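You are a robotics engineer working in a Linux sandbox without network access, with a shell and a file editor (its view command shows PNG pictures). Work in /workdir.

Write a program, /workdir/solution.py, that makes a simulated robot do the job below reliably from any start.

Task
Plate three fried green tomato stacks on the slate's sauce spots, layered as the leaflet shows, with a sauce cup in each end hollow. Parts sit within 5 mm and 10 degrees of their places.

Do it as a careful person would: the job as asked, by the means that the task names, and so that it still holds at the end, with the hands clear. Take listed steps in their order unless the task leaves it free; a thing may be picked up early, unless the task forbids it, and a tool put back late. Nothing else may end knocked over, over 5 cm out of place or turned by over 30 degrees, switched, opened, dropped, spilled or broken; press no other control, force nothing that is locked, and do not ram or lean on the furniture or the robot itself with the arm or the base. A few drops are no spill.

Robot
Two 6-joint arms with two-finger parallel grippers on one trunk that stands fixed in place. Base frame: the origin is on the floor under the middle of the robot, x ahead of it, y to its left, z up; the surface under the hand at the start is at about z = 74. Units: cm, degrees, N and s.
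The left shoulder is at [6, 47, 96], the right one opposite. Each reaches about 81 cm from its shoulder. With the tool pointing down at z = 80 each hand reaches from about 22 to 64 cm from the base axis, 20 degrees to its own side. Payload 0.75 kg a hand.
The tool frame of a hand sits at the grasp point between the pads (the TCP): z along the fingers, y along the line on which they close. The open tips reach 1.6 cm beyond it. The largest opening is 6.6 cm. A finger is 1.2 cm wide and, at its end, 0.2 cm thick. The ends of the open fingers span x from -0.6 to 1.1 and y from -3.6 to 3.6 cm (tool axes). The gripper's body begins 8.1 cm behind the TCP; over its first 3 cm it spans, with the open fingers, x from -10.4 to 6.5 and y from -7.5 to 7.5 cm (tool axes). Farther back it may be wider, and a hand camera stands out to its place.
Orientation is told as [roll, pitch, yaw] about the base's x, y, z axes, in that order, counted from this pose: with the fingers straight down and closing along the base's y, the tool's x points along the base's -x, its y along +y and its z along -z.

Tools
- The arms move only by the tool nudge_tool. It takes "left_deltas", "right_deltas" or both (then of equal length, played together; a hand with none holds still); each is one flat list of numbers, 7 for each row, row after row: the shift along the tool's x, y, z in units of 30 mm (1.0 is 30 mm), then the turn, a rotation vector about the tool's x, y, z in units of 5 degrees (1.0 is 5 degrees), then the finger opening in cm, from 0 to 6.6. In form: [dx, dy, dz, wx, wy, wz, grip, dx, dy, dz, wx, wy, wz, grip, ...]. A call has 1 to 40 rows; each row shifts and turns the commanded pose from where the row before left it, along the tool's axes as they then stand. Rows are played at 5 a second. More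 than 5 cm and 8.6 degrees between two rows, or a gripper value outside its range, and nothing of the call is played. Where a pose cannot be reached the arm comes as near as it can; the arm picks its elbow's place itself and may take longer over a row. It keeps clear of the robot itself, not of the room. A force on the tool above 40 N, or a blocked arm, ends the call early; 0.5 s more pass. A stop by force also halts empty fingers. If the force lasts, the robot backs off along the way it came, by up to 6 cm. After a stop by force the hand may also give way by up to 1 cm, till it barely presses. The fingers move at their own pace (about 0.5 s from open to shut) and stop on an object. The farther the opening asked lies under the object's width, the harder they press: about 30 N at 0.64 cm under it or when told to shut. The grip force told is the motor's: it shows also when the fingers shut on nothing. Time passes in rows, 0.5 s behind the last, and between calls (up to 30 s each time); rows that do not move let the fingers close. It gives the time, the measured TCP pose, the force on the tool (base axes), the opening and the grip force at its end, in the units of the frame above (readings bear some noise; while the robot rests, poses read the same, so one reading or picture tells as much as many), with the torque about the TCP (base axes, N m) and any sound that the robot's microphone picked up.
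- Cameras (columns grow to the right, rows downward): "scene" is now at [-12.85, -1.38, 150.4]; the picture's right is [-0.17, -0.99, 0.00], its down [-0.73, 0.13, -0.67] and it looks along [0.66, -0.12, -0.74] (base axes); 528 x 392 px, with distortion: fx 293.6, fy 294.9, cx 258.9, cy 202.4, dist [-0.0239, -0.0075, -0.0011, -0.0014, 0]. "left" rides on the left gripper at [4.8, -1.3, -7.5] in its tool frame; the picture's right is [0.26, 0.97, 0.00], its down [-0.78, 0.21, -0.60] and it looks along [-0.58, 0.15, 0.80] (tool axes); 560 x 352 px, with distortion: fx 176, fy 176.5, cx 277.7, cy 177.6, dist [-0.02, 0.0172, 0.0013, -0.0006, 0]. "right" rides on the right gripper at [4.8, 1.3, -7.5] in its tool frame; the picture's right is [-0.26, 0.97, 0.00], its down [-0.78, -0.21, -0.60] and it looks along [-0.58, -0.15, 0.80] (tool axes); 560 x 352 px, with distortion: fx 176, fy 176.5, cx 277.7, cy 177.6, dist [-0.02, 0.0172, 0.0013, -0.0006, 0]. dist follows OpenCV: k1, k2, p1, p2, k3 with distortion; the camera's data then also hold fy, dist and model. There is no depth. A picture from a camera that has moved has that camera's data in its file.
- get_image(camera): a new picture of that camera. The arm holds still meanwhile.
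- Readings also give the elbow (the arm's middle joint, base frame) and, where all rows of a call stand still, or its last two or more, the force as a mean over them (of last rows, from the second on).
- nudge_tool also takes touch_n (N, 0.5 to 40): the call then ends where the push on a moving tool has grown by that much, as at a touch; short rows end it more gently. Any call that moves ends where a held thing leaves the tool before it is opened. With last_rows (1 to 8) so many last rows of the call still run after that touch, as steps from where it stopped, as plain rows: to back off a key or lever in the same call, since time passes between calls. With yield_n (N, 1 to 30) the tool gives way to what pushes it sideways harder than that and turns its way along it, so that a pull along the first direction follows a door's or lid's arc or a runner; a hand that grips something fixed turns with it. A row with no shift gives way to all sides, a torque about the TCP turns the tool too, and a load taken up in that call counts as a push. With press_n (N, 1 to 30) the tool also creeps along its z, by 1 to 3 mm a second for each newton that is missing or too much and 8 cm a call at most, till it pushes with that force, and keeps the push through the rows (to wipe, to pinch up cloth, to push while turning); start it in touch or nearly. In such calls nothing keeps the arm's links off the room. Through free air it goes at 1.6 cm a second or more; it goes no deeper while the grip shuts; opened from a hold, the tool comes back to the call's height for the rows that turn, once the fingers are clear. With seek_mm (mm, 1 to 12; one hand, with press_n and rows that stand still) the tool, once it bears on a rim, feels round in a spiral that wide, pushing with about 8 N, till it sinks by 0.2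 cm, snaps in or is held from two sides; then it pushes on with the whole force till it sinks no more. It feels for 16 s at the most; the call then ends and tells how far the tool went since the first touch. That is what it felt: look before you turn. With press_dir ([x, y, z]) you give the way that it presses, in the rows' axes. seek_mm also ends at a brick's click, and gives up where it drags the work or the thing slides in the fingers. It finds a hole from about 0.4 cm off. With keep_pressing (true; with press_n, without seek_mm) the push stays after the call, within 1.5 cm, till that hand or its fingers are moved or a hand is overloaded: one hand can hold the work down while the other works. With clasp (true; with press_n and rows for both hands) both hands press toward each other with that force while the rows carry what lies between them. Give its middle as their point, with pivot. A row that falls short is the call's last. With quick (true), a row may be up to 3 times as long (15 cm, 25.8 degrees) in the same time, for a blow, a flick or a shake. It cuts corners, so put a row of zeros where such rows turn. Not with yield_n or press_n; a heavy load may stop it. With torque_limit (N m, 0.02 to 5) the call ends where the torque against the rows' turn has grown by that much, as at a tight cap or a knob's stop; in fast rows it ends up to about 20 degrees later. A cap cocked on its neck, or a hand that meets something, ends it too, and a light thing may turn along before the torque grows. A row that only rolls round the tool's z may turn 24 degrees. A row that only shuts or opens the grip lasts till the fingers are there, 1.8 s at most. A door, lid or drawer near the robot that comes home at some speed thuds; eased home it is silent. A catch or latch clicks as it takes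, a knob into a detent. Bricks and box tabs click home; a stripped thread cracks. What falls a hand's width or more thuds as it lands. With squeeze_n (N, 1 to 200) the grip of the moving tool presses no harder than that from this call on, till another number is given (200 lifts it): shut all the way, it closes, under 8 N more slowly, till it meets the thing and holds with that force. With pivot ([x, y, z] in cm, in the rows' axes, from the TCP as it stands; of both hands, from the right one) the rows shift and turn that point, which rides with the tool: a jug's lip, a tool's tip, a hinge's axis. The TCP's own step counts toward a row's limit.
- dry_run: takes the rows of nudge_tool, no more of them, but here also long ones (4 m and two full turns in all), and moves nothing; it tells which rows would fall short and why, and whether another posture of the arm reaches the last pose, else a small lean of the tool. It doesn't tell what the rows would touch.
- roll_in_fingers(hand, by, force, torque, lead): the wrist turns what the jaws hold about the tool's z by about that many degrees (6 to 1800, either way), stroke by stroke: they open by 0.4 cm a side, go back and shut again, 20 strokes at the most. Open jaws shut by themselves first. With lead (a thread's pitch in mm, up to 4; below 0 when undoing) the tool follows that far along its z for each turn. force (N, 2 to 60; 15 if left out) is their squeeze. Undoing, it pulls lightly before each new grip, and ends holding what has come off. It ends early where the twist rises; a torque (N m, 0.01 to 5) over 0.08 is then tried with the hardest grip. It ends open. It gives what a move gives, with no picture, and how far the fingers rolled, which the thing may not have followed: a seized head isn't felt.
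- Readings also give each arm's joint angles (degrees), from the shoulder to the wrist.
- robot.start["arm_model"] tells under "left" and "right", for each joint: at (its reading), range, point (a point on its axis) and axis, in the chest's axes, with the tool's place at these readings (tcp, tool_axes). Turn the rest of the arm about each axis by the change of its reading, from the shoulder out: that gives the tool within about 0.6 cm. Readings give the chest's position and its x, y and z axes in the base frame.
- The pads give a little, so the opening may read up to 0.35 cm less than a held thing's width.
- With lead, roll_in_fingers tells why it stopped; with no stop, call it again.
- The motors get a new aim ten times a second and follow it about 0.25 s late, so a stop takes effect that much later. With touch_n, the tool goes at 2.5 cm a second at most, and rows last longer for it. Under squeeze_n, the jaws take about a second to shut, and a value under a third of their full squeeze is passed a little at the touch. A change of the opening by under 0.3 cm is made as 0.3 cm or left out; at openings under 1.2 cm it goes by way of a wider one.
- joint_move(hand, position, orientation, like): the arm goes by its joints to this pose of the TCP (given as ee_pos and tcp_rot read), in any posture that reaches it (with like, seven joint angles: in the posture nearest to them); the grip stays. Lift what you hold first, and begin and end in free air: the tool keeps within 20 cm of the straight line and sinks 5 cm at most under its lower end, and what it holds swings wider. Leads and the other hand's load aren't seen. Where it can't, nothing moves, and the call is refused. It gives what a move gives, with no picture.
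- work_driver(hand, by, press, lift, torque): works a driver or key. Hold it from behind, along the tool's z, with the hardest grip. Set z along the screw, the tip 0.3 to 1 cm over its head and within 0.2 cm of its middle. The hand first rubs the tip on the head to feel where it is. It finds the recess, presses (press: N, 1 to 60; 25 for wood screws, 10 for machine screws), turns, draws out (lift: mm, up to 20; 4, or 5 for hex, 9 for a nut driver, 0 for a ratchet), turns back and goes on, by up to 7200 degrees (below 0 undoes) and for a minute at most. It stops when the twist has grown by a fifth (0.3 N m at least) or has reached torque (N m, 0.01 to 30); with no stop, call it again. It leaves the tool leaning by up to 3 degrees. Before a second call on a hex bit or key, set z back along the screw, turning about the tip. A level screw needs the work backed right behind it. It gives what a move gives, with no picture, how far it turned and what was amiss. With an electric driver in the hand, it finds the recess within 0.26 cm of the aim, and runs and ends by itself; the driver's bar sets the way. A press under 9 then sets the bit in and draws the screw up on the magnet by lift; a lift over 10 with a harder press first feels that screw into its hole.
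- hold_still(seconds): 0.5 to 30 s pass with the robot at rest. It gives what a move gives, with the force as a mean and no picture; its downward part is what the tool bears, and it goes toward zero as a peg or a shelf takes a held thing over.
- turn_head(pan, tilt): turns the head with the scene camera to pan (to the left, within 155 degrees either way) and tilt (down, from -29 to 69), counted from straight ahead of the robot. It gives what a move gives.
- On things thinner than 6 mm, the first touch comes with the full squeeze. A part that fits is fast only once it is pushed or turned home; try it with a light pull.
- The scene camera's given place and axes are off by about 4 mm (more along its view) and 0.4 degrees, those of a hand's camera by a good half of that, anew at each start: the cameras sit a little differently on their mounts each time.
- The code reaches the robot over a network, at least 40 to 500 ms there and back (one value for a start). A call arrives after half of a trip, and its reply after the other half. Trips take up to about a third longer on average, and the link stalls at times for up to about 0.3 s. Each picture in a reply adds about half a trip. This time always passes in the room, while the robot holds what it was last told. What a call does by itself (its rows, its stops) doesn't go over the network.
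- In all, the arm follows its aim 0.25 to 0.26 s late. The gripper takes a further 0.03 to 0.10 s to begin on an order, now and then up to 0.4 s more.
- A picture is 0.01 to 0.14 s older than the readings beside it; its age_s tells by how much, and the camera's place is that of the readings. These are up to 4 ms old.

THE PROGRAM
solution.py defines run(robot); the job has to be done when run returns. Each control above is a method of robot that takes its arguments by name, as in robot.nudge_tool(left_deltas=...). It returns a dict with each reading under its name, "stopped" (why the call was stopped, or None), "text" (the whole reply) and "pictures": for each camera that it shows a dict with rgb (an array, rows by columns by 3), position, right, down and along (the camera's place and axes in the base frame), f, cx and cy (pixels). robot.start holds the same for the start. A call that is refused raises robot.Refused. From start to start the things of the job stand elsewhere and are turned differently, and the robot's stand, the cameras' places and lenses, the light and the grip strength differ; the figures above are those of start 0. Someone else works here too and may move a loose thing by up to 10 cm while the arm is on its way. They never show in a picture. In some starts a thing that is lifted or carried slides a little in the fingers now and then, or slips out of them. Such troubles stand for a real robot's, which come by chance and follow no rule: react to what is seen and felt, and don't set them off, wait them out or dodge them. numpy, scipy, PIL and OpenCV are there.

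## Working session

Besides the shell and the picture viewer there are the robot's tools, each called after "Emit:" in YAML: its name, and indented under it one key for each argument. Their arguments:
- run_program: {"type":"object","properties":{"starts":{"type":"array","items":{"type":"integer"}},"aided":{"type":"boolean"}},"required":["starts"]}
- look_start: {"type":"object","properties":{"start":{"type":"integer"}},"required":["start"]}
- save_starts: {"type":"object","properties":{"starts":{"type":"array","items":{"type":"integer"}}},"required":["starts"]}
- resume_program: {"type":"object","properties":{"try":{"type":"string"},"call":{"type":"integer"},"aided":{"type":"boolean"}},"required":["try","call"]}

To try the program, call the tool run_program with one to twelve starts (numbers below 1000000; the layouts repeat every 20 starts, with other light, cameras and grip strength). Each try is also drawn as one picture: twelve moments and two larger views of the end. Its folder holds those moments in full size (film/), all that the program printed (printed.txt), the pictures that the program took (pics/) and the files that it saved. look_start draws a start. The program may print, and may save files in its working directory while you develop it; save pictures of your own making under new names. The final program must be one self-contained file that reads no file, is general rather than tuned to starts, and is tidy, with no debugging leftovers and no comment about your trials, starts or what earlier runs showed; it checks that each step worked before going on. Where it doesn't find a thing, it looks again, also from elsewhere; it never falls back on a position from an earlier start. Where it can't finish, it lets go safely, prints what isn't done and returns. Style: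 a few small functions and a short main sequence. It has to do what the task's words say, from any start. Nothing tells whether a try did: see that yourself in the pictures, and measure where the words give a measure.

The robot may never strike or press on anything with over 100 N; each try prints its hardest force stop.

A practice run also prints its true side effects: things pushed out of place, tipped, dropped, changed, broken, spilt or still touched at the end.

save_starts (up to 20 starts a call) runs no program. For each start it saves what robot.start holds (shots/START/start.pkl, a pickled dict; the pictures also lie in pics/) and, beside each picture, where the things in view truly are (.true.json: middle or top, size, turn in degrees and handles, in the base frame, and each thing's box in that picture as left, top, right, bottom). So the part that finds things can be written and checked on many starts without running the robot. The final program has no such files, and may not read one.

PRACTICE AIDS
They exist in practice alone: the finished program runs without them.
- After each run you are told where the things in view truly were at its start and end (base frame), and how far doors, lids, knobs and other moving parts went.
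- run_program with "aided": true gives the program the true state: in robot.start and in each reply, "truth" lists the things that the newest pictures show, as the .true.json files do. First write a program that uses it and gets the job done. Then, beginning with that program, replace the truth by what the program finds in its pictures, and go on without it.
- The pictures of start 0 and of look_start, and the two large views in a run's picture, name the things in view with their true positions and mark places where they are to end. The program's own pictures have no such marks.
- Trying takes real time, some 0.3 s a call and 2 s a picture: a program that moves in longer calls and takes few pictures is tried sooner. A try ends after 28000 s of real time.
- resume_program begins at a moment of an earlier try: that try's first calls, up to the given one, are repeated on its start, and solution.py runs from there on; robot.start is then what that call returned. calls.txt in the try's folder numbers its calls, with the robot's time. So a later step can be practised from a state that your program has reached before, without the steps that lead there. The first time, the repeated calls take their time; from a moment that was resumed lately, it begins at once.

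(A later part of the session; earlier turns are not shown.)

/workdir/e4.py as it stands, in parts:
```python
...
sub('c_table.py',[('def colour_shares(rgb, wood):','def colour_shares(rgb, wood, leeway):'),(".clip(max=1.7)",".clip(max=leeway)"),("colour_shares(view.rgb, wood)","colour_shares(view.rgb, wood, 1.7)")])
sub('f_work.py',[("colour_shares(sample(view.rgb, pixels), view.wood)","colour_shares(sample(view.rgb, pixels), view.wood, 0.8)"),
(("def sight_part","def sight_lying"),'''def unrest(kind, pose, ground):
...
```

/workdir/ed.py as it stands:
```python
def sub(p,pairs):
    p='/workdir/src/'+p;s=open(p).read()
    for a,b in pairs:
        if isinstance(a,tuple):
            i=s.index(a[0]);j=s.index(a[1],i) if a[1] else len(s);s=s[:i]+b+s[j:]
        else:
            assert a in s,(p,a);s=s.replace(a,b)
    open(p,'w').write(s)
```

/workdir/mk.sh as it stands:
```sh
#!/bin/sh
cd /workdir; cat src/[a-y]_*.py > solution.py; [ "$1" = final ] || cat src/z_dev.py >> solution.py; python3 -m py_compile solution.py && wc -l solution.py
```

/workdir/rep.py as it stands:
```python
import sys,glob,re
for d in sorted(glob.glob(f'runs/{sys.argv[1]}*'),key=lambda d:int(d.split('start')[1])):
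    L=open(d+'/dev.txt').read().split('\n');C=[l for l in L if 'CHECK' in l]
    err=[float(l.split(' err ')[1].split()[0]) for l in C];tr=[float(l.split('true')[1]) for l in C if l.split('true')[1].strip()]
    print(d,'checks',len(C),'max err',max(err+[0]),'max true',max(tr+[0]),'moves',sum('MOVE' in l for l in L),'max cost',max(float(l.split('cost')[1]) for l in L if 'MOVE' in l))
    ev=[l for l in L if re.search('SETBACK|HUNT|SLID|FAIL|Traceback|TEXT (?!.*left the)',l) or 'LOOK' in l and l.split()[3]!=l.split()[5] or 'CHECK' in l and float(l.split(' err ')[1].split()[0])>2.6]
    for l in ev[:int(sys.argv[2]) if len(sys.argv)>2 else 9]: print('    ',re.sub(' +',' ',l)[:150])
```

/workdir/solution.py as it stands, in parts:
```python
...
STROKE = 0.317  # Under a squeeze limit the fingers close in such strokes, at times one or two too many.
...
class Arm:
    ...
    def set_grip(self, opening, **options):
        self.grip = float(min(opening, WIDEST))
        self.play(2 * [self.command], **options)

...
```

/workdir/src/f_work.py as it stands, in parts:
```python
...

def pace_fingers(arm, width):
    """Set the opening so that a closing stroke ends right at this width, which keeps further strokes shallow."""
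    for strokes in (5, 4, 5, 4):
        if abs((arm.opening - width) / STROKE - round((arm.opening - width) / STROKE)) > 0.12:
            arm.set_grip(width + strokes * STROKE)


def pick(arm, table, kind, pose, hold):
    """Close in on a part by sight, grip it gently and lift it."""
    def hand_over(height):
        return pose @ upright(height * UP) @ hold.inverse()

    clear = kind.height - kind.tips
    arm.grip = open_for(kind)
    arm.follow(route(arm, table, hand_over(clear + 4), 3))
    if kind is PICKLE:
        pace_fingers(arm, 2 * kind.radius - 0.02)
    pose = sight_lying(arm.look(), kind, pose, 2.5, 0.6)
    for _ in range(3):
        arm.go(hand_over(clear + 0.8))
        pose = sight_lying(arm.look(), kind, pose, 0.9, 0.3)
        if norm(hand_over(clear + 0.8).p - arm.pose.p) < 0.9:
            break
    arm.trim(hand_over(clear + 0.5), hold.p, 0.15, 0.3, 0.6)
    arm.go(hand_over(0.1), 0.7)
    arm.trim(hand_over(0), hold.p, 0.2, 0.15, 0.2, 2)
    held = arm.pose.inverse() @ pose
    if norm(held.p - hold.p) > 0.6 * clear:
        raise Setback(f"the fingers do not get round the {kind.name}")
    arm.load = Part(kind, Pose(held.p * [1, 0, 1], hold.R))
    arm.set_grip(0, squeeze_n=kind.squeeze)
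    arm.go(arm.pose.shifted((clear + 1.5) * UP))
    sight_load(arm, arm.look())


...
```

```bash
cd /workdir && cat runs/036_*/exp.txt | cut -c1-90 | head -60; grep grip runs/036_*/dev.txt | cut -d: -f2 | head -60
```

```text
0 0 A W 1.000 dent 0.3 [4.5, 4.5, 2.92][ 0.1 -0.3 -0.3] (2.92,1.0)
0 1 A W 0.997 dent -0.4 [4.42, 4.52, 2.96][-0.3 -0.4 -0.9] (2.96,1.1)
0 2 A W 1.001 dent -0.0 [4.56, 4.56, 2.98][-0.4 -0.3 -0.7] (2.98,0.6)
0 3 A W 1.001 dent 0.2 [4.28, 4.18, 3.0][ 0.2 -0.4 -0.2] (3.0,0.3)
0 4 A W 1.000 dent -0.0 [4.28, 4.18, 3.0]LOST ng left the tool; the commanded pose is now 
0 5 A W 1.000 dent -0.2 [4.58, 4.18, 2.92][ 0.  -0.2 -0.6] (2.92,1.0)
0 6 A W 1.002 dent 0.1 [4.32, 4.52, 2.94][-0.2 -0.3 -0.5] (2.94,1.4)
0 7 A W 1.000 dent -0.3 [4.36, 4.56, 2.96][-0.5 -0.3 -0.5] (2.96,0.2)
0 8 A W 1.003 dent 0.5 [4.56, 4.56, 2.98][-1.5 -0.4 -0.9] (2.98,0.8)
0 9 A W 0.999 dent 0.3 [4.3, 4.08, 2.8][-0.4 -0.3 -0.6] (2.82,0.9)
0 10 A W 0.996 dent -0.5 [4.32, 4.22, 2.96][-0.2 -0.3 -0.6] (2.96,0.3)
0 11 A W 1.000 dent 0.8 [4.36, 4.56, 2.72][-0.6 -0.3 -0.7] (2.72,2.7)
0 12 A W 0.992 dent -0.7 [4.32, 4.22, 2.96][-0.6 -0.3 -0.9] (2.96,1.0)
0 13 A W 0.999 dent 0.1 [4.36, 4.24, 2.96][ 0.2 -0.3 -0.3] (2.96,0.3)
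1 0 A W 1.000 dent -0.1 [4.56, 4.56, 3.0][-0.7 -0.5 -0.2] (3.0,0.8)
1 1 A W 1.001 dent 0.3 [4.4, 4.52, 2.94][-0.6 -0.3 -1. ] (2.94,0.3)
1 2 A W 0.998 dent 0.2 [4.34, 4.24, 2.96][-0.3 -0.2 -0.8] (2.96,1.0)
1 3 A W 0.996 dent -0.1 [4.56, 4.56, 3.0][-0.6 -0.3 -0.4] (3.0,1.1)
1 4 A W 0.997 dent -0.2 [4.3, 4.52, 2.94][ 0.1 -0.3 -0.5] (2.94,0.8)
1 5 A W 0.999 dent -0.2 [4.34, 4.56, 2.98][-0.4 -0.3 -0.5] (2.98,0.6)
1 6 A W 1.001 dent -0.3 [4.3, 4.2, 2.92][-0.1 -0.2 -0.6] (2.92,1.0)
1 7 A W 1.004 dent 0.1 [4.32, 4.22, 2.96][-0.4 -0.3 -0.9] (2.96,0.6)
1 8 A W 1.003 dent 0.2 [4.56, 4.56, 2.98][-0.1 -0.2 -0.8] (2.98,0.7)
1 9 A W 1.000 dent -0.2 [4.38, 4.18, 2.92][-0.3 -0.3 -0.4] (2.92,0.7)
1 10 A W 1.003 dent 0.5 [4.32, 4.52, 2.96][-0.1 -0.3 -0.5] (2.96,1.0)
1 11 A W 0.998 dent 1.7 [4.56, 4.56, 2.48][ 0.1 -0.2 -0.2] (2.58,3.7)
1 12 A W 0.981 dent -0.3 [4.28, 4.48, 2.92][-0.1 -0.3 -0.5] (2.92,0.8)
1 13 A W 0.985 dent 0.3 [4.28, 4.18, 2.92][-0.1 -0.3 -0.6] (2.92,0.9)
0 0 A W 1.000 dent -0.1 [4.51, 4.51, 2.93][ 0.2 -0.2 -0.3] (2.93,1.2)
0 1 A W 1.001 dent -0.1 [4.32, 4.54, 2.95][ 0.1 -0.2 -0.5] (2.95,1.1)
0 2 A W 1.001 dent 0.1 [4.56, 4.56, 2.98][ 0.9 -0.2 -0.1] (2.98,1.0)
0 3 A W 1.000 dent -0.3 [4.58, 4.18, 2.9][ 0.2 -0.1 -0.5] (2.9,1.1)
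0 4 A W 1.003 dent -0.1 [4.3, 4.2, 2.93][ 0.4 -0.2 -0.4] (2.93,0.5)
0 5 A W 1.004 dent 0.1 [4.32, 4.54, 2.98][ 0.9 -0.1 -0.1] (2.95,1.0)
0 6 A W 1.003 dent 0.2 [4.56, 4.56, 3.0][ 0.3 -0.2 -0.4] (3.0,1.2)
0 7 A W 1.001 dent -0.3 [4.3, 4.2, 2.93][ 0.3 -0.2 -0.4] (2.93,0.7)
0 8 A W 1.004 dent 0.2 [4.32, 4.22, 2.95][ 0.6 -0.1 -0.2] (2.95,0.4)
0 9 A W 1.002 dent 0.5 [4.56, 4.56, 2.98][-0.  -0.2 -0.5] (2.98,0.6)
0 10 A W 0.997 dent -0.6 [4.56, 4.56, 2.98][-0.2 -0.2 -0.7] (2.98,0.9)
0 11 A W 1.003 dent -0.1 [4.56, 4.56, 3.0][ 0.1 -0.2 -0.5] (3.0,0.6)
0 12 A W 1.004 dent -0.2 [4.32, 4.2, 2.95][ 0.2 -0.2 -0.2] (2.93,1.1)
0 13 A W 1.006 dent 0.1 [4.34, 4.56, 2.98][ 0.5 -0.1 -0.4] (2.98,0.8)
1 0 A W 1.000 dent 0.3 [4.58, 4.27, 2.74][-0.3 -0.1 -0.4] (2.69,2.5)
1 1 A W 0.997 dent -0.1 [4.39, 4.49, 2.93][-0.  -0.1 -0.3] (2.93,1.0)
1 2 A W 0.997 dent -0.2 [4.42, 4.51, 2.95][-0.5 -0.2 -0. ] (2.95,0.9)
1 3 A W 1.000 dent 0.2 [4.56, 4.56, 2.98][-0.1 -0.1 -0.3] (2.98,0.5)
1 4 A W 0.998 dent 0.1 [4.58, 4.18, 2.9][-0.3 -0.2 -0.1] (2.9,0.7)
1 5 A W 0.997 dent -0.1 [4.32, 4.54, 2.95][-0.1 -0.3  0. ] (2.95,0.5)
1 6 A W 0.997 dent -0.2 [4.34, 4.56, 2.98][-0.4 -0.3 -0.1] (2.98,1.0)
1 7 A W 1.000 dent -0.1 [4.56, 4.56, 3.0][-0.4 -0.2 -0.8] (3.0,1.2)
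1 8 A W 1.001 dent 0.2 [4.3, 4.2, 2.93][-0.1 -0.1 -0.6] (2.93,1.2)
1 9 A W 0.999 dent 0.0 [4.32, 4.54, 2.98][ 0.1 -0.1 -0.6] (2.98,1.4)
1 10 A W 0.999 dent -0.4 [4.56, 4.56, 3.0][-0.2 -0.1 -0.8] (3.0,1.1)
1 11 A W 1.002 dent 0.1 [4.3, 4.2, 2.93][-0.2 -0.2 -0.8] (2.93,1.0)
1 12 A W 1.001 dent -0.3 [4.32, 4.51, 2.93][-0.3 -0.1 -0.9] (2.93,1.0)
1 13 A W 1.004 dent 0.5 [4.34, 4.06, 2.64][-0.3 -0.1 -0.7] (2.64,3.5)grep: runs/036_*/dev.txt: No such file or directory
```

```bash
cd /workdir && python3 - <<'E'
from ed import sub
sub('f_work.py',[(('def pace_fingers','def pick('),'''def pace_fingers(arm, width):
    """Set the opening so that a closing stroke ends half a stroke under this width, where it holds without a dent."""
    for strokes in 3 * (4.5, 3.5):
        if abs((arm.opening - width) / STROKE % 1 - 0.5) > 0.12:
            arm.set_grip(width + strokes * STROKE)


'''),('pace_fingers(arm, 2 * kind.radius - 0.02)','pace_fingers(arm, 2 * kind.radius)')])
E
./mk.sh; grep -n "def pace_fingers" -A6 solution.py
```

```text
1313 solution.py
1022:def pace_fingers(arm, width):
1023-    """Set the opening so that a closing stroke ends half a stroke under this width, where it holds without a dent."""
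1024-    for strokes in 3 * (4.5, 3.5):
1025-        if abs((arm.opening - width) / STROKE % 1 - 0.5) > 0.12:
1026-            arm.set_grip(width + strokes * STROKE)
1027-
1028-
```

Emit:
run_program:
  starts: [100,101,102,103,104,105,106,107,108,109]

```text
start 100: the program ran to its end; ended at 903 s after 444 calls; force stops 0; side effects: none; picture: runs/037_start100/film.png
truly, at the start (base frame, cm): slate platter middle [36.6, -5.2, 74.8], turned 81.0 degrees; fried green tomato middle [49.7, 34.0, 75.1], turned -92.0 degrees; mozzarella round middle [49.0, -33.3, 74.9], turned -43.0 degrees; red tomato slice middle [40.0, -39.5, 74.9], turned 4.0 degrees; fried green tomato middle [49.4, 25.0, 75.1], turned 49.0 degrees; pickle chip middle [49.1, -58.5, 74.5], turned 12.0 degrees; fried green tomato middle [43.1, 34.2, 75.1], turned 143.0 degrees; ham round middle [40.0, -33.3, 74.9], turned -168.0 degrees; pimento cheese round middle [49.0, -39.5, 74.9], turned -121.0 degrees; fried green tomato middle [42.8, 25.2, 75.1], turned -76.0 degrees; yellow cherry tomato half middle [39.7, -56.3, 74.9], turned -63.0 degrees; fried green tomato middle [36.5, 34.5, 75.1], turned 18.0 degrees; mozzarella round middle [31.0, -45.7, 74.9], turned 67.0 degrees; red tomato slice middle [31.0, -33.3, 74.9], turned 114.0 degrees; fried green tomato middle [36.2, 25.5, 75.1], turned 159.0 degrees; pickle chip middle [31.0, -39.5, 74.9], turned -152.0 degrees
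truly, at the end (base frame, cm): slate platter middle [36.6, -5.2, 74.8], turned 81.0 degrees; fried green tomato middle [35.1, -14.4, 79.9], turned 173.0 degrees; red tomato slice middle [38.0, 4.2, 78.6], turned 121.0 degrees; fried green tomato middle [35.1, -14.5, 76.3], turned -39.0 degrees; pickle chip middle [38.0, 4.2, 81.1], turned 139.0 degrees; fried green tomato middle [36.5, -5.1, 79.9], turned 46.0 degrees; ham round middle [36.5, -5.2, 77.5], turned 162.0 degrees; pimento cheese round middle [36.7, -5.2, 78.6], turned -53.0 degrees; fried green tomato middle [36.6, -5.2, 76.3], turned -95.0 degrees; yellow cherry tomato half middle [36.5, -5.3, 81.4], turned 7.0 degrees; fried green tomato middle [38.1, 4.2, 79.9], turned -23.0 degrees; mozzarella round middle [38.1, 4.3, 77.5], turned -64.0 degrees; red tomato slice middle [35.0, -14.5, 78.6], turned 99.0 degrees; fried green tomato middle [38.1, 4.2, 76.3], turned 139.0 degrees; pickle chip middle [35.0, -14.5, 81.1], turned -114.0 degrees; pink sauce cup middle [33.8, -22.8, 76.8], turned 153.0 degrees
Done.

start 101: the program ran to its end; ended at 808 s after 490 calls; force stops 0; side effects: none; picture: runs/037_start101/film.png
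truly, at the start (base frame, cm): slate platter middle [41.5, 4.5, 74.8], turned -91.0 degrees; fried green tomato middle [52.0, 43.1, 75.1], turned -90.0 degrees; mozzarella round middle [49.0, -23.3, 74.9], turned -43.0 degrees; red tomato slice middle [40.0, -29.5, 74.9], turned 4.0 degrees; fried green tomato middle [52.0, 34.1, 75.1], turned 51.0 degrees; pickle chip middle [50.2, -43.5, 74.5], turned 63.0 degrees; fried green tomato middle [45.4, 43.1, 75.1], turned 145.0 degrees; ham round middle [40.0, -23.3, 74.9], turned -168.0 degrees; pimento cheese round middle [49.0, -29.5, 74.9], turned -121.0 degrees; fried green tomato middle [45.4, 34.1, 75.1], turned -74.0 degrees; yellow cherry tomato half middle [40.9, -45.4, 74.9], turned -30.0 degrees; fried green tomato middle [38.8, 43.1, 75.1], turned 20.0 degrees; mozzarella round middle [31.0, -35.7, 74.9], turned 67.0 degrees; red tomato slice middle [31.0, -23.3, 74.9], turned 114.0 degrees; fried green tomato middle [38.8, 34.1, 75.1], turned 161.0 degrees; pickle chip middle [31.0, -29.5, 74.9], turned -152.0 degrees
truly, at the end (base frame, cm): slate platter middle [41.5, 4.5, 74.8], turned -91.0 degrees; fried green tomato middle [41.7, 14.0, 79.9], turned -120.0 degrees; red tomato slice middle [41.8, 14.0, 78.6], turned -6.0 degrees; fried green tomato middle [41.5, 4.5, 79.9], turned -24.0 degrees; pickle chip middle [41.7, 13.9, 81.1], turned 128.0 degrees; fried green tomato middle [41.7, 14.0, 76.3], turned 131.0 degrees; ham round middle [41.4, 4.5, 77.5], turned 161.0 degrees; pimento cheese round middle [41.4, 4.4, 78.6], turned -42.0 degrees; fried green tomato middle [41.3, -5.0, 76.3], turned -169.0 degrees; yellow cherry tomato half middle [41.5, 4.5, 81.4], turned -49.0 degrees;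 fried green tomato middle [41.3, -4.9, 79.9], turned 142.0 degrees; mozzarella round middle [41.8, 14.0, 77.5], turned 17.0 degrees; red tomato slice middle [41.3, -5.1, 78.6], turned 3.0 degrees; fried green tomato middle [41.6, 4.6, 76.3], turned 61.0 degrees; pickle chip middle [41.4, -4.8, 81.1], turned -118.0 degrees; pink sauce cup middle [41.8, 22.4, 76.8], turned -134.0 degrees
Done.

start 102: the program ran to its end; ended at 866 s after 511 calls; force stops 0; side effects: none; picture: runs/037_start102/film.png
truly, at the start (base frame, cm): slate platter middle [37.8, 15.0, 74.8], turned 81.0 degrees; fried green tomato middle [50.0, 54.0, 75.1], turned -90.0 degrees; mozzarella round middle [49.0, -13.3, 74.9], turned -43.0 degrees; red tomato slice middle [40.0, -19.5, 74.9], turned 4.0 degrees; fried green tomato middle [50.0, 45.0, 75.1], turned 51.0 degrees; pickle chip middle [51.9, -32.2, 74.5], turned 129.0 degrees; fried green tomato middle [43.4, 54.0, 75.1], turned 145.0 degrees; ham round middle [40.0, -13.3, 74.9], turned -168.0 degrees; pimento cheese round middle [49.0, -19.5, 74.9], turned -121.0 degrees; fried green tomato middle [43.4, 45.0, 75.1], turned -74.0 degrees; yellow cherry tomato half middle [42.1, -34.3, 74.9], turned -153.0 degrees; fried green tomato middle [36.8, 54.0, 75.1], turned 20.0 degrees; mozzarella round middle [31.0, -25.7, 74.9], turned 67.0 degrees; red tomato slice middle [31.0, -13.3, 74.9], turned 114.0 degrees; fried green tomato middle [36.8, 45.0, 75.1], turned 161.0 degrees; pickle chip middle [31.0, -19.5, 74.9], turned -152.0 degrees
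truly, at the end (base frame, cm): slate platter middle [37.8, 15.0, 74.8], turned 81.0 degrees; fried green tomato middle [37.9, 15.0, 79.9], turned -150.0 degrees; mozzarella round middle [39.2, 24.3, 77.5], turned 16.0 degrees; fried green tomato middle [39.4, 24.4, 79.9], turned 35.0 degrees; pickle chip middle [39.3, 24.4, 81.1], turned 56.0 degrees; fried green tomato middle [36.3, 5.6, 76.3], turned 46.0 degrees; ham round middle [37.8, 14.9, 77.5], turned -152.0 degrees; fried green tomato middle [39.4, 24.3, 76.3], turned -169.0 degrees; yellow cherry tomato half middle [37.5, 14.9, 81.4], turned -147.0 degrees; fried green tomato middle [37.9, 15.0, 76.3], turned 0.0 degrees; red tomato slice middle [39.2, 24.6, 78.6], turned 92.0 degrees; fried green tomato middle [36.2, 5.7, 79.9], turned 68.0 degrees; pickle chip middle [36.2, 5.6, 81.1], turned -77.0 degrees; pink sauce cup middle [35.0, -2.5, 76.8], turned -9.0 degrees; white sauce cup middle [40.6, 32.5, 76.8], turned -70.0 degrees; blue enamel tray middle [40.0, 49.5, 74.6], turned -90.0 degrees
Done.

start 103: the program ran to its end; ended at 829 s after 497 calls; force stops 0; side effects: none; picture: runs/037_start103/film.png
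truly, at the start (base frame, cm): slate platter middle [42.1, 10.2, 74.8], turned -79.0 degrees; fried green tomato middle [55.0, 49.0, 75.1], turned -90.0 degrees; mozzarella round middle [54.0, -18.3, 74.9], turned -43.0 degrees; red tomato slice middle [45.0, -24.5, 74.9], turned 4.0 degrees; fried green tomato middle [55.0, 40.0, 75.1], turned 51.0 degrees; pickle chip middle [44.1, -31.0, 74.9], turned -115.0 degrees; fried green tomato middle [48.4, 49.0, 75.1], turned 145.0 degrees; ham round middle [45.0, -18.3, 74.9], turned -168.0 degrees; pimento cheese round middle [54.0, -24.5, 74.9], turned -121.0 degrees; fried green tomato middle [48.4, 40.0, 75.1], turned -74.0 degrees; yellow cherry tomato half middle [54.0, -41.8, 74.9], turned -25.0 degrees; fried green tomato middle [41.8, 49.0, 75.1], turned 20.0 degrees; mozzarella round middle [36.0, -30.7, 74.9], turned 67.0 degrees; red tomato slice middle [36.0, -18.3, 74.9], turned 114.0 degrees; fried green tomato middle [41.8, 40.0, 75.1], turned 161.0 degrees; pickle chip middle [36.0, -24.5, 74.9], turned -152.0 degrees
truly, at the end (base frame, cm): slate platter middle [42.1, 10.2, 74.8], turned -79.0 degrees; fried green tomato middle [43.9, 1.0, 79.9], turned -165.0 degrees; mozzarella round middle [43.9, 0.9, 77.5], turned -47.0 degrees; red tomato slice middle [40.4, 19.5, 78.6], turned -49.0 degrees; fried green tomato middle [40.2, 19.6, 79.9], turned 20.0 degrees; pickle chip middle [43.9, 0.9, 81.1], turned -150.0 degrees; fried green tomato middle [43.8, 1.0, 76.3], turned 53.0 degrees; ham round middle [42.1, 10.2, 77.5], turned 161.0 degrees; pimento cheese round middle [42.1, 10.3, 78.6], turned -45.0 degrees; fried green tomato middle [40.4, 19.5, 76.3], turned -154.0 degrees; yellow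 cherry tomato half middle [42.0, 10.1, 81.4], turned 76.0 degrees; fried green tomato middle [42.1, 10.2, 76.3], turned 16.0 degrees; mozzarella round middle [40.2, 19.5, 77.5], turned 26.0 degrees; red tomato slice middle [44.1, 1.0, 78.6], turned 93.0 degrees; fried green tomato middle [42.1, 10.2, 79.9], turned 159.0 degrees; pickle chip middle [40.2, 19.5, 81.1], turned -49.0 degrees
Setback: the mozzarella is not where it was expected
Done.

start 104: the program ran to its end; ended at 896 s after 514 calls; force stops 0; side effects: none; picture: runs/037_start104/film.png
truly, at the start (base frame, cm): slate platter middle [46.6, 10.8, 74.8], turned -91.0 degrees; fried green tomato middle [54.2, 49.7, 75.1], turned -91.0 degrees; mozzarella round middle [53.9, -17.1, 74.9], turned -44.0 degrees; red tomato slice middle [44.8, -23.2, 74.9], turned 3.0 degrees; fried green tomato middle [54.1, 40.7, 75.1], turned 50.0 degrees; pickle chip middle [50.7, -38.1, 74.5], turned -127.0 degrees; fried green tomato middle [47.6, 49.8, 75.1], turned 144.0 degrees; ham round middle [44.9, -17.0, 74.9], turned -169.0 degrees; pimento cheese round middle [53.8, -23.3, 74.9], turned -122.0 degrees; fried green tomato middle [47.5, 40.8, 75.1], turned -75.0 degrees; yellow cherry tomato half middle [40.1, -36.9, 74.9], turned 104.0 degrees; fried green tomato middle [41.0, 49.8, 75.1], turned 19.0 degrees; mozzarella round middle [35.7, -29.3, 74.9], turned 66.0 degrees; red tomato slice middle [35.9, -16.9, 74.9], turned 113.0 degrees; fried green tomato middle [40.9, 40.8, 75.1], turned 160.0 degrees; pickle chip middle [35.8, -23.1, 74.9], turned -153.0 degrees
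truly, at the end (base frame, cm): slate platter middle [46.6, 10.8, 74.8], turned -91.0 degrees; fried green tomato middle [46.3, 1.3, 79.9], turned -160.0 degrees; red tomato slice middle [46.9, 20.4, 78.6], turned 28.0 degrees; fried green tomato middle [46.9, 20.3, 79.9], turned -26.0 degrees; pickle chip middle [46.3, 1.4, 81.1], turned -138.0 degrees; fried green tomato middle [46.9, 20.3, 76.3], turned 141.0 degrees; ham round middle [46.5, 10.8, 77.5], turned 136.0 degrees; pimento cheese round middle [46.6, 10.9, 78.6], turned -100.0 degrees; fried green tomato middle [46.3, 1.4, 76.3], turned -160.0 degrees; yellow cherry tomato half middle [46.5, 10.9, 81.4], turned 109.0 degrees; fried green tomato middle [46.7, 10.9, 79.9], turned 5.0 degrees; mozzarella round middle [46.8, 20.4, 77.5], turned 11.0 degrees; fried green tomato middle [46.6, 10.9, 76.3], turned 150.0 degrees; pickle chip middle [46.9, 20.3, 81.1], turned -72.0 degrees; pink sauce cup middle [47.0, 28.6, 76.8], turned -146.0 degrees; white sauce cup middle [46.1, -6.9, 76.8], turned 177.0 degrees
Done.

start 105: the program ran to its end; ended at 885 s after 504 calls; force stops 0; side effects: none; picture: runs/037_start105/film.png
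truly, at the start (base frame, cm): slate platter middle [50.2, -0.2, 74.8], turned -93.0 degrees; fried green tomato middle [55.0, 39.0, 75.1], turned -90.0 degrees; mozzarella round middle [54.0, -28.3, 74.9], turned -43.0 degrees; red tomato slice middle [45.0, -34.5, 74.9], turned 4.0 degrees; fried green tomato middle [55.0, 30.0, 75.1], turned 51.0 degrees; pickle chip middle [52.3, -53.3, 74.5], turned -94.0 degrees; fried green tomato middle [48.4, 39.0, 75.1], turned 145.0 degrees; ham round middle [45.0, -28.3, 74.9], turned -168.0 degrees; pimento cheese round middle [54.0, -34.5, 74.9], turned -121.0 degrees; fried green tomato middle [48.4, 30.0, 75.1], turned -74.0 degrees; yellow cherry tomato half middle [44.8, -49.9, 74.9], turned 115.0 degrees; fried green tomato middle [41.8, 39.0, 75.1], turned 20.0 degrees; mozzarella round middle [36.0, -40.7, 74.9], turned 67.0 degrees; red tomato slice middle [36.0, -28.3, 74.9], turned 114.0 degrees; fried green tomato middle [41.8, 30.0, 75.1], turned 161.0 degrees; pickle chip middle [36.0, -34.5, 74.9], turned -152.0 degrees
truly, at the end (base frame, cm): slate platter middle [50.2, -0.2, 74.8], turned -93.0 degrees; fried green tomato middle [50.2, -0.2, 79.9], turned -162.0 degrees; red tomato slice middle [50.6, 9.2, 78.6], turned 64.0 degrees; fried green tomato middle [50.8, 9.2, 79.9], turned 25.0 degrees; pickle chip middle [50.6, 9.2, 81.1], turned -12.0 degrees; fried green tomato middle [50.1, -0.2, 76.3], turned 54.0 degrees; ham round middle [50.1, -0.3, 77.5], turned 152.0 degrees; pimento cheese round middle [50.2, -0.2, 78.6], turned -44.0 degrees; fried green tomato middle [50.6, 9.2, 76.3], turned -80.0 degrees; yellow cherry tomato half middle [50.1, -0.3, 81.4], turned -113.0 degrees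; fried green tomato middle [49.9, -9.8, 76.3], turned -19.0 degrees; mozzarella round middle [50.6, 9.3, 77.5], turned 78.0 degrees; red tomato slice middle [49.7, -9.7, 78.6], turned -22.0 degrees; fried green tomato middle [49.8, -9.7, 79.9], turned 127.0 degrees; pickle chip middle [49.8, -9.7, 81.1], turned -67.0 degrees; pink sauce cup middle [51.0, 17.6, 76.8], turned -130.0 degrees
Done.

start 106: the program ran to its end; ended at 944 s after 539 calls; force stops 0; side effects: none; picture: runs/037_start106/film.png
truly, at the start (base frame, cm): slate platter middle [50.5, 0.1, 74.8], turned -90.0 degrees; fried green tomato middle [56.1, 39.1, 75.1], turned -95.0 degrees; mozzarella round middle [54.0, -28.3, 74.9], turned -43.0 degrees; red tomato slice middle [45.0, -34.5, 74.9], turned 4.0 degrees; fried green tomato middle [55.2, 30.2, 75.1], turned 46.0 degrees; pickle chip middle [51.6, -41.3, 74.9], turned 14.0 degrees; fried green tomato middle [49.5, 39.7, 75.1], turned 140.0 degrees; ham round middle [45.0, -28.3, 74.9], turned -168.0 degrees; pimento cheese round middle [54.0, -34.5, 74.9], turned -121.0 degrees; fried green tomato middle [48.7, 30.8, 75.1], turned -79.0 degrees; yellow cherry tomato half middle [54.6, -49.7, 74.9], turned -74.0 degrees; fried green tomato middle [42.9, 40.4, 75.1], turned 15.0 degrees; mozzarella round middle [36.0, -40.7, 74.9], turned 67.0 degrees; red tomato slice middle [36.0, -28.3, 74.9], turned 114.0 degrees; fried green tomato middle [42.1, 31.4, 75.1], turned 156.0 degrees; pickle chip middle [36.0, -34.5, 74.9], turned -152.0 degrees
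truly, at the end (base frame, cm): slate platter middle [50.5, 0.1, 74.8], turned -90.0 degrees; fried green tomato middle [50.5, 0.0, 79.9], turned -166.0 degrees; mozzarella round middle [50.3, -9.5, 77.5], turned -59.0 degrees; red tomato slice middle [50.5, 9.5, 78.6], turned 63.0 degrees; fried green tomato middle [50.4, 0.2, 76.3], turned -19.0 degrees; pickle chip middle [50.5, -9.5, 81.1], turned -32.0 degrees; fried green tomato middle [50.5, 9.6, 76.3], turned 66.0 degrees; ham round middle [50.5, 0.0, 77.5], turned 151.0 degrees; pimento cheese round middle [50.5, 0.1, 78.6], turned -46.0 degrees; fried green tomato middle [50.5, -9.5, 76.3], turned -165.0 degrees; yellow cherry tomato half middle [50.4, 0.0, 81.4], turned -69.0 degrees; fried green tomato middle [50.5, -9.4, 79.9], turned -21.0 degrees; mozzarella round middle [50.5, 9.5, 77.5], turned 81.0 degrees; red tomato slice middle [50.5, -9.4, 78.6], turned 105.0 degrees; fried green tomato middle [50.5, 9.5, 79.9], turned 85.0 degrees; pickle chip middle [50.6, 9.5, 81.1], turned -72.0 degrees
Setback: the red tomato is not where it was expected
Done.

start 107: the program ran to its end; ended at 883 s after 464 calls; force stops 0; side effects: none; picture: runs/037_start107/film.png
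truly, at the start (base frame, cm): slate platter middle [42.5, 15.2, 74.8], turned -94.0 degrees; fried green tomato middle [51.6, 53.9, 75.1], turned -92.0 degrees; mozzarella round middle [49.2, -13.2, 74.9], turned -44.0 degrees; red tomato slice middle [40.0, -19.2, 74.9], turned 3.0 degrees; fried green tomato middle [51.3, 44.9, 75.1], turned 49.0 degrees; pickle chip middle [50.6, -38.4, 74.5], turned 149.0 degrees; fried green tomato middle [45.0, 54.1, 75.1], turned 143.0 degrees; ham round middle [40.2, -13.0, 74.9], turned -169.0 degrees; pimento cheese round middle [49.0, -19.4, 74.9], turned -122.0 degrees; fried green tomato middle [44.7, 45.1, 75.1], turned -76.0 degrees; yellow cherry tomato half middle [41.2, -27.2, 75.2], turned -120.0 degrees; fried green tomato middle [38.4, 54.4, 75.1], turned 18.0 degrees; mozzarella round middle [30.9, -25.1, 74.9], turned 66.0 degrees; red tomato slice middle [31.2, -12.8, 74.9], turned 113.0 degrees; fried green tomato middle [38.1, 45.4, 75.1], turned 159.0 degrees; pickle chip middle [31.0, -18.9, 74.9], turned -153.0 degrees
truly, at the end (base frame, cm): slate platter middle [42.5, 15.2, 74.8], turned -94.0 degrees; fried green tomato middle [42.5, 15.2, 79.9], turned -147.0 degrees; mozzarella round middle [41.7, 5.6, 77.5], turned -38.0 degrees; red tomato slice middle [41.8, 5.6, 78.6], turned 66.0 degrees; fried green tomato middle [43.3, 24.7, 79.9], turned 13.0 degrees; pickle chip middle [43.3, 24.6, 81.1], turned -133.0 degrees; fried green tomato middle [43.3, 24.6, 76.3], turned 138.0 degrees; ham round middle [42.4, 15.2, 77.5], turned -95.0 degrees; pimento cheese round middle [42.7, 15.1, 78.6], turned -128.0 degrees; fried green tomato middle [42.0, 5.6, 76.3], turned -85.0 degrees; yellow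 cherry tomato half middle [42.6, 15.2, 81.4], turned -124.0 degrees; fried green tomato middle [41.9, 5.6, 79.9], turned 8.0 degrees; mozzarella round middle [43.2, 24.6, 77.5], turned 15.0 degrees; red tomato slice middle [43.2, 24.6, 78.6], turned -167.0 degrees; fried green tomato middle [42.6, 15.2, 76.3], turned 148.0 degrees; pickle chip middle [41.7, 5.7, 81.1], turned -82.0 degrees
Done.

start 108: the program ran to its end; ended at 1061 s after 514 calls; force stops 0; side effects: none; picture: runs/037_start108/film.png
truly, at the start (base frame, cm): slate platter middle [47.6, 4.7, 74.8], turned -93.0 degrees; fried green tomato middle [53.5, 44.3, 75.1], turned -97.0 degrees; mozzarella round middle [54.2, -23.5, 74.9], turned -42.0 degrees; red tomato slice middle [45.3, -29.8, 74.9], turned 5.0 degrees; fried green tomato middle [52.4, 35.4, 75.1], turned 44.0 degrees; pickle chip middle [55.5, -47.8, 74.5], turned 79.0 degrees; fried green tomato middle [46.9, 45.1, 75.1], turned 138.0 degrees; ham round middle [45.2, -23.6, 74.9], turned -167.0 degrees; pimento cheese round middle [54.3, -29.7, 74.9], turned -120.0 degrees; fried green tomato middle [45.8, 36.2, 75.1], turned -81.0 degrees; yellow cherry tomato half middle [49.2, -54.0, 74.9], turned -15.0 degrees; fried green tomato middle [40.4, 45.9, 75.1], turned 13.0 degrees; mozzarella round middle [36.3, -36.2, 74.9], turned 68.0 degrees; red tomato slice middle [36.2, -23.8, 74.9], turned 115.0 degrees; fried green tomato middle [39.3, 37.0, 75.1], turned 154.0 degrees; pickle chip middle [36.3, -30.0, 74.9], turned -151.0 degrees
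truly, at the end (base frame, cm): slate platter middle [47.6, 4.7, 74.8], turned -93.0 degrees; fried green tomato middle [47.5, 4.7, 79.9], turned -107.0 degrees; mozzarella round middle [46.9, -4.7, 77.5], turned -53.0 degrees; red tomato slice middle [48.2, 14.1, 78.6], turned 44.0 degrees; fried green tomato middle [47.0, -4.7, 76.3], turned -31.0 degrees; pickle chip middle [48.1, 14.1, 81.1], turned 174.0 degrees; fried green tomato middle [47.1, -4.7, 79.9], turned 138.0 degrees; ham round middle [47.5, 4.7, 77.5], turned 157.0 degrees; pimento cheese round middle [47.5, 4.7, 78.6], turned -44.0 degrees; fried green tomato middle [47.6, 4.7, 76.3], turned -76.0 degrees; yellow cherry tomato half middle [47.4, 4.6, 81.4], turned 121.0 degrees; fried green tomato middle [48.2, 14.2, 79.9], turned 18.0 degrees; mozzarella round middle [47.9, 14.2, 77.5], turned 3.0 degrees; red tomato slice middle [47.1, -4.9, 78.6], turned 99.0 degrees; fried green tomato middle [48.0, 14.2, 76.3], turned 148.0 degrees; pickle chip middle [47.1, -4.7, 81.1], turned -75.0 degrees
Setback: the fried tomato is not where it was expected
Setback: the pink sauce cup is not where it was expected
Done.

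start 109: the program ran to its end; ended at 973 s after 526 calls; force stops 0; side effects: none; picture: runs/037_start109/film.png
truly, at the start (base frame, cm): slate platter middle [45.0, 5.2, 74.8], turned -85.0 degrees; fried green tomato middle [50.0, 44.0, 75.1], turned -90.0 degrees; mozzarella round middle [49.1, -22.8, 74.9], turned -43.0 degrees; red tomato slice middle [40.2, -29.1, 74.9], turned 4.0 degrees; fried green tomato middle [50.0, 35.0, 75.1], turned 51.0 degrees; pickle chip middle [39.2, -47.2, 74.5], turned 141.0 degrees; fried green tomato middle [43.4, 44.0, 75.1], turned 145.0 degrees; ham round middle [40.1, -22.9, 74.9], turned -168.0 degrees; pimento cheese round middle [49.2, -29.0, 74.9], turned -121.0 degrees; fried green tomato middle [43.4, 35.0, 75.1], turned -74.0 degrees; yellow cherry tomato half middle [33.3, -45.7, 74.9], turned 61.0 degrees; fried green tomato middle [36.8, 44.0, 75.1], turned 20.0 degrees; mozzarella round middle [31.2, -35.4, 74.9], turned 67.0 degrees; red tomato slice middle [31.1, -23.0, 74.9], turned 114.0 degrees; fried green tomato middle [36.8, 35.0, 75.1], turned 161.0 degrees; pickle chip middle [31.2, -29.2, 74.9], turned -152.0 degrees
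truly, at the end (base frame, cm): slate platter middle [45.0, 5.2, 74.8], turned -85.0 degrees; fried green tomato middle [44.3, 14.7, 79.9], turned -140.0 degrees; mozzarella round middle [45.6, -4.3, 77.5], turned -52.0 degrees; red tomato slice middle [44.3, 14.7, 78.6], turned 23.0 degrees; fried green tomato middle [45.7, -4.2, 79.9], turned -23.0 degrees; pickle chip middle [44.2, 14.8, 81.1], turned 176.0 degrees; fried green tomato middle [45.0, 5.2, 76.3], turned 60.0 degrees; ham round middle [44.8, 5.3, 77.5], turned 162.0 degrees; pimento cheese round middle [44.9, 5.3, 78.6], turned -41.0 degrees; fried green tomato middle [45.8, -4.1, 76.3], turned -163.0 degrees; yellow cherry tomato half middle [44.9, 5.3, 81.4], turned 141.0 degrees; fried green tomato middle [44.9, 5.3, 79.9], turned 125.0 degrees; mozzarella round middle [44.2, 14.8, 77.5], turned 44.0 degrees; red tomato slice middle [45.8, -4.1, 78.6], turned -31.0 degrees; fried green tomato middle [44.2, 14.8, 76.3], turned 158.0 degrees; pickle chip middle [45.6, -4.3, 81.1], turned -72.0 degrees
Setback: the right arm was stopped: stopped in row 6 (right hand): the held thing left the tool; the commanded pose is now the measured one
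Setback: the pickle is not where it was expected
Setback: the right arm was stopped: stopped in row 26 (right hand): the held thing left the tool; the commanded pose is now the measured one
Done.
```

```bash
cd /workdir; python3 rep.py 037 12; grep -h "CHECK \(pink\|white\)" runs/037_*/dev.txt | cut -c1-130
```

```text
runs/037_start100 checks 17 max err 1.5 max true 0 moves 18 max cost 10.0
runs/037_start101 checks 17 max err 2.1 max true 0 moves 21 max cost 4.3
     [242 400] load SLID [-5. -0.2 -0.7] axis [-1.1 0.1] w 4.51
     [244 404] load SLID [-5.2 -0.1 -0.6] axis [-0.7 0.1] w 4.67
     [246 406] load SLID [-5.2 -0. -0.6] axis [-0.7 0. ] w 4.67
     [253 416] load SLID [-5.2 -0.1 -0.6] axis [-0.7 -0. ] w 4.67
     [417 685] load SLID [-1.7 -0.1 -3.5] axis [ 1.4 -0. ] w 2.69
     [421 689] load SLID [-1.6 -0.1 -4. ] axis [ 2.2 -0. ] w 2.69
runs/037_start102 checks 17 max err 2.5 max true 0 moves 22 max cost 8.1
     [268 460] load SLID [-1.9 0.1 -4.6] axis [ 0.6 -0.1] w 4.83
     [270 462] load SLID [-1.9 0.1 -4.5] axis [ 0.6 -0.2] w 4.83
     [274 467] load SLID [-1.8 0. -4.8] axis [ 0.5 -0. ] w 4.83
runs/037_start103 checks 17 max err 1.9 max true 0 moves 22 max cost 5.0
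     [100 175] SETBACK the mozzarella is not where it was expected
     [100 175] part FAIL mozzarella [31.86 -0. 74. ] sup [0.02] 
runs/037_start104 checks 17 max err 1.5 max true 0 moves 24 max cost 7.9
runs/037_start105 checks 17 max err 2.4 max true 0 moves 23 max cost 4.5
runs/037_start106 checks 18 max err 3.3 max true 0 moves 24 max cost 5.5
     [136 250] CHECK mozzar 1 l lean 14 w 4.75 held [-1.2 -0.3 -0.3] end [-3.2 -0.8 -0.5] err 3.3 true 
     [275 481] SETBACK the red tomato is not where it was expected
     [275 481] part FAIL red tomato [ 37.21 -29.17 74.28] sup [0.2 0.24 0.2 0.17 0.1 ] 
runs/037_start107 checks 17 max err 1.6 max true 0 moves 21 max cost 7.1
runs/037_start108 checks 17 max err 1.9 max true 0 moves 23 max cost 8.5
     [319 650] SETBACK the fried tomato is not where it was expected
     [319 650] part FAIL fried tomato [40.72 46.29 74.11] sup [0.05 0.05 0.02 0.03 0.01] 
     [484 995] SETBACK the pink sauce cup is not where it was expected
     [484 995] part FAIL pink sauce cup [32.8 38.18 74.37] sup [0.89 0.89 0.9 0.89 0.89 0.89 0.75 0.89 0.73 0.74 0.77 0.7 0.55] 
     [492 1018] HUNT pink sauce cup [32.8 38.19 74.37] -> (array([33.08, 37.96, 74.31]), 0)
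runs/037_start109 checks 17 max err 1.9 max true 0 moves 24 max cost 32.9
     [236 434] SETBACK the right arm was stopped: stopped in row 6 (right hand): the held thing left the tool; the commanded pose is now the measured one
     [245 453] HUNT red tomato [ 32. -22.85 76.75] -> (array([ 31.62, -22.72, 74.29]), 0)
     [368 674] SETBACK the pickle is not where it was expected
     [368 674] part FAIL pickle [29.7 0.3 74. ] sup [0.05] 
     [405 746] SETBACK the right arm was stopped: stopped in row 26 (right hand): the held thing left the tool; the commanded pose is now the measured one
     [414 767] HUNT cherry tomato half [39.98 0.97 82.13] -> (array([36.98, -0.39, 73.17]), 0)
[419 851] CHECK pink s 0 r lean 13 w 5.34 held [-0.5 -0.3  1.8] end [-1.3 -0.2 -0.7] err 1.4 true 
[441 894] CHECK white  4 l lean 9 w 5.32 held [-0.2 -0.4  0.6] end [-0.5 -0.7 -0.8] err 0.8 true 
[465 768] CHECK white  4 r lean 1 w 5.3 held [0.  0.2 0.5] end [-0.2  0.3 -0.8] err 0.3 true 
[487 801] CHECK pink s 0 l lean 1 w 5.3 held [-0.4  0.2 -0.2] end [-0.7  0.3 -1. ] err 0.7 true 
[487 825] CHECK pink s 0 l lean 10 w 5.37 held [0.4 0.2 0. ] end [ 0.3 -0.2 -0.7] err 0.4 true 
[508 859] CHECK white  4 l lean 10 w 5.31 held [-0.6 -0.2  0.4] end [-0.8 -0.2 -0.5] err 0.8 true 
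[473 790] CHECK white  4 r lean 0 w 5.29 held [ 0.5  0.4 -0.1] end [ 0.1  0.3 -0.7] err 0.4 true 
[494 822] CHECK pink s 0 l lean 1 w 5.29 held [-0.3 -0.3  0.1] end [-0.8 -0.3 -0.7] err 0.8 true 
[490 856] CHECK white  4 r lean 9 w 5.33 held [0.2 0.9 0.5] end [-0.   0.9 -0.8] err 0.9 true 
[511 889] CHECK pink s 0 l lean 1 w 5.32 held [ 0.1 -0.9  1.4] end [-0.1 -0.3 -0.7] err 0.3 true 
[480 843] CHECK white  4 r lean 1 w 5.33 held [-0.8 -0.1  0.7] end [-0.6  0.7 -0.3] err 0.9 true 
[501 877] CHECK pink s 0 l lean 1 w 5.33 held [-0.5 -0.2 -0.2] end [-1.1 -0.3 -0.4] err 1.2 true 
[513 899] CHECK white  4 r lean 1 w 5.35 held [0.2 0.  0.9] end [ 0.1  0.3 -0.4] err 0.3 true 
[536 937] CHECK pink s 0 l lean 0 w 5.35 held [ 1.1 -0.1  1.3] end [ 1.1  0.5 -0.8] err 1.3 true 
[440 838] CHECK white  4 l lean 19 w 5.34 held [ 0.7  0.  -0.1] end [ 1.3  0.3 -0.7] err 1.3 true 
[461 876] CHECK pink s 0 l lean 11 w 5.36 held [-0.3 -0.5  1.5] end [-0.3 -0.3 -0.6] err 0.4 true 
[478 982] CHECK white  4 r lean 0 w 5.33 held [-0.7  0.2  1.3] end [-0.2  0.1 -0.3] err 0.3 true 
[511 1052] CHECK pink s 0 l lean 0 w 5.33 held [-0.5 -0.8  0.5] end [-0.8 -0.6 -0.6] err 1.0 true 
[499 924] CHECK white  4 r lean 1 w 5.28 held [-0.5  0.2  0.2] end [-0.5  0.2 -0.1] err 0.6 true 
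[523 965] CHECK pink s 0 l lean 0 w 5.28 held [0.1 1.1 0.7] end [-0.4  1.1 -0.6] err 1.1 true 
```

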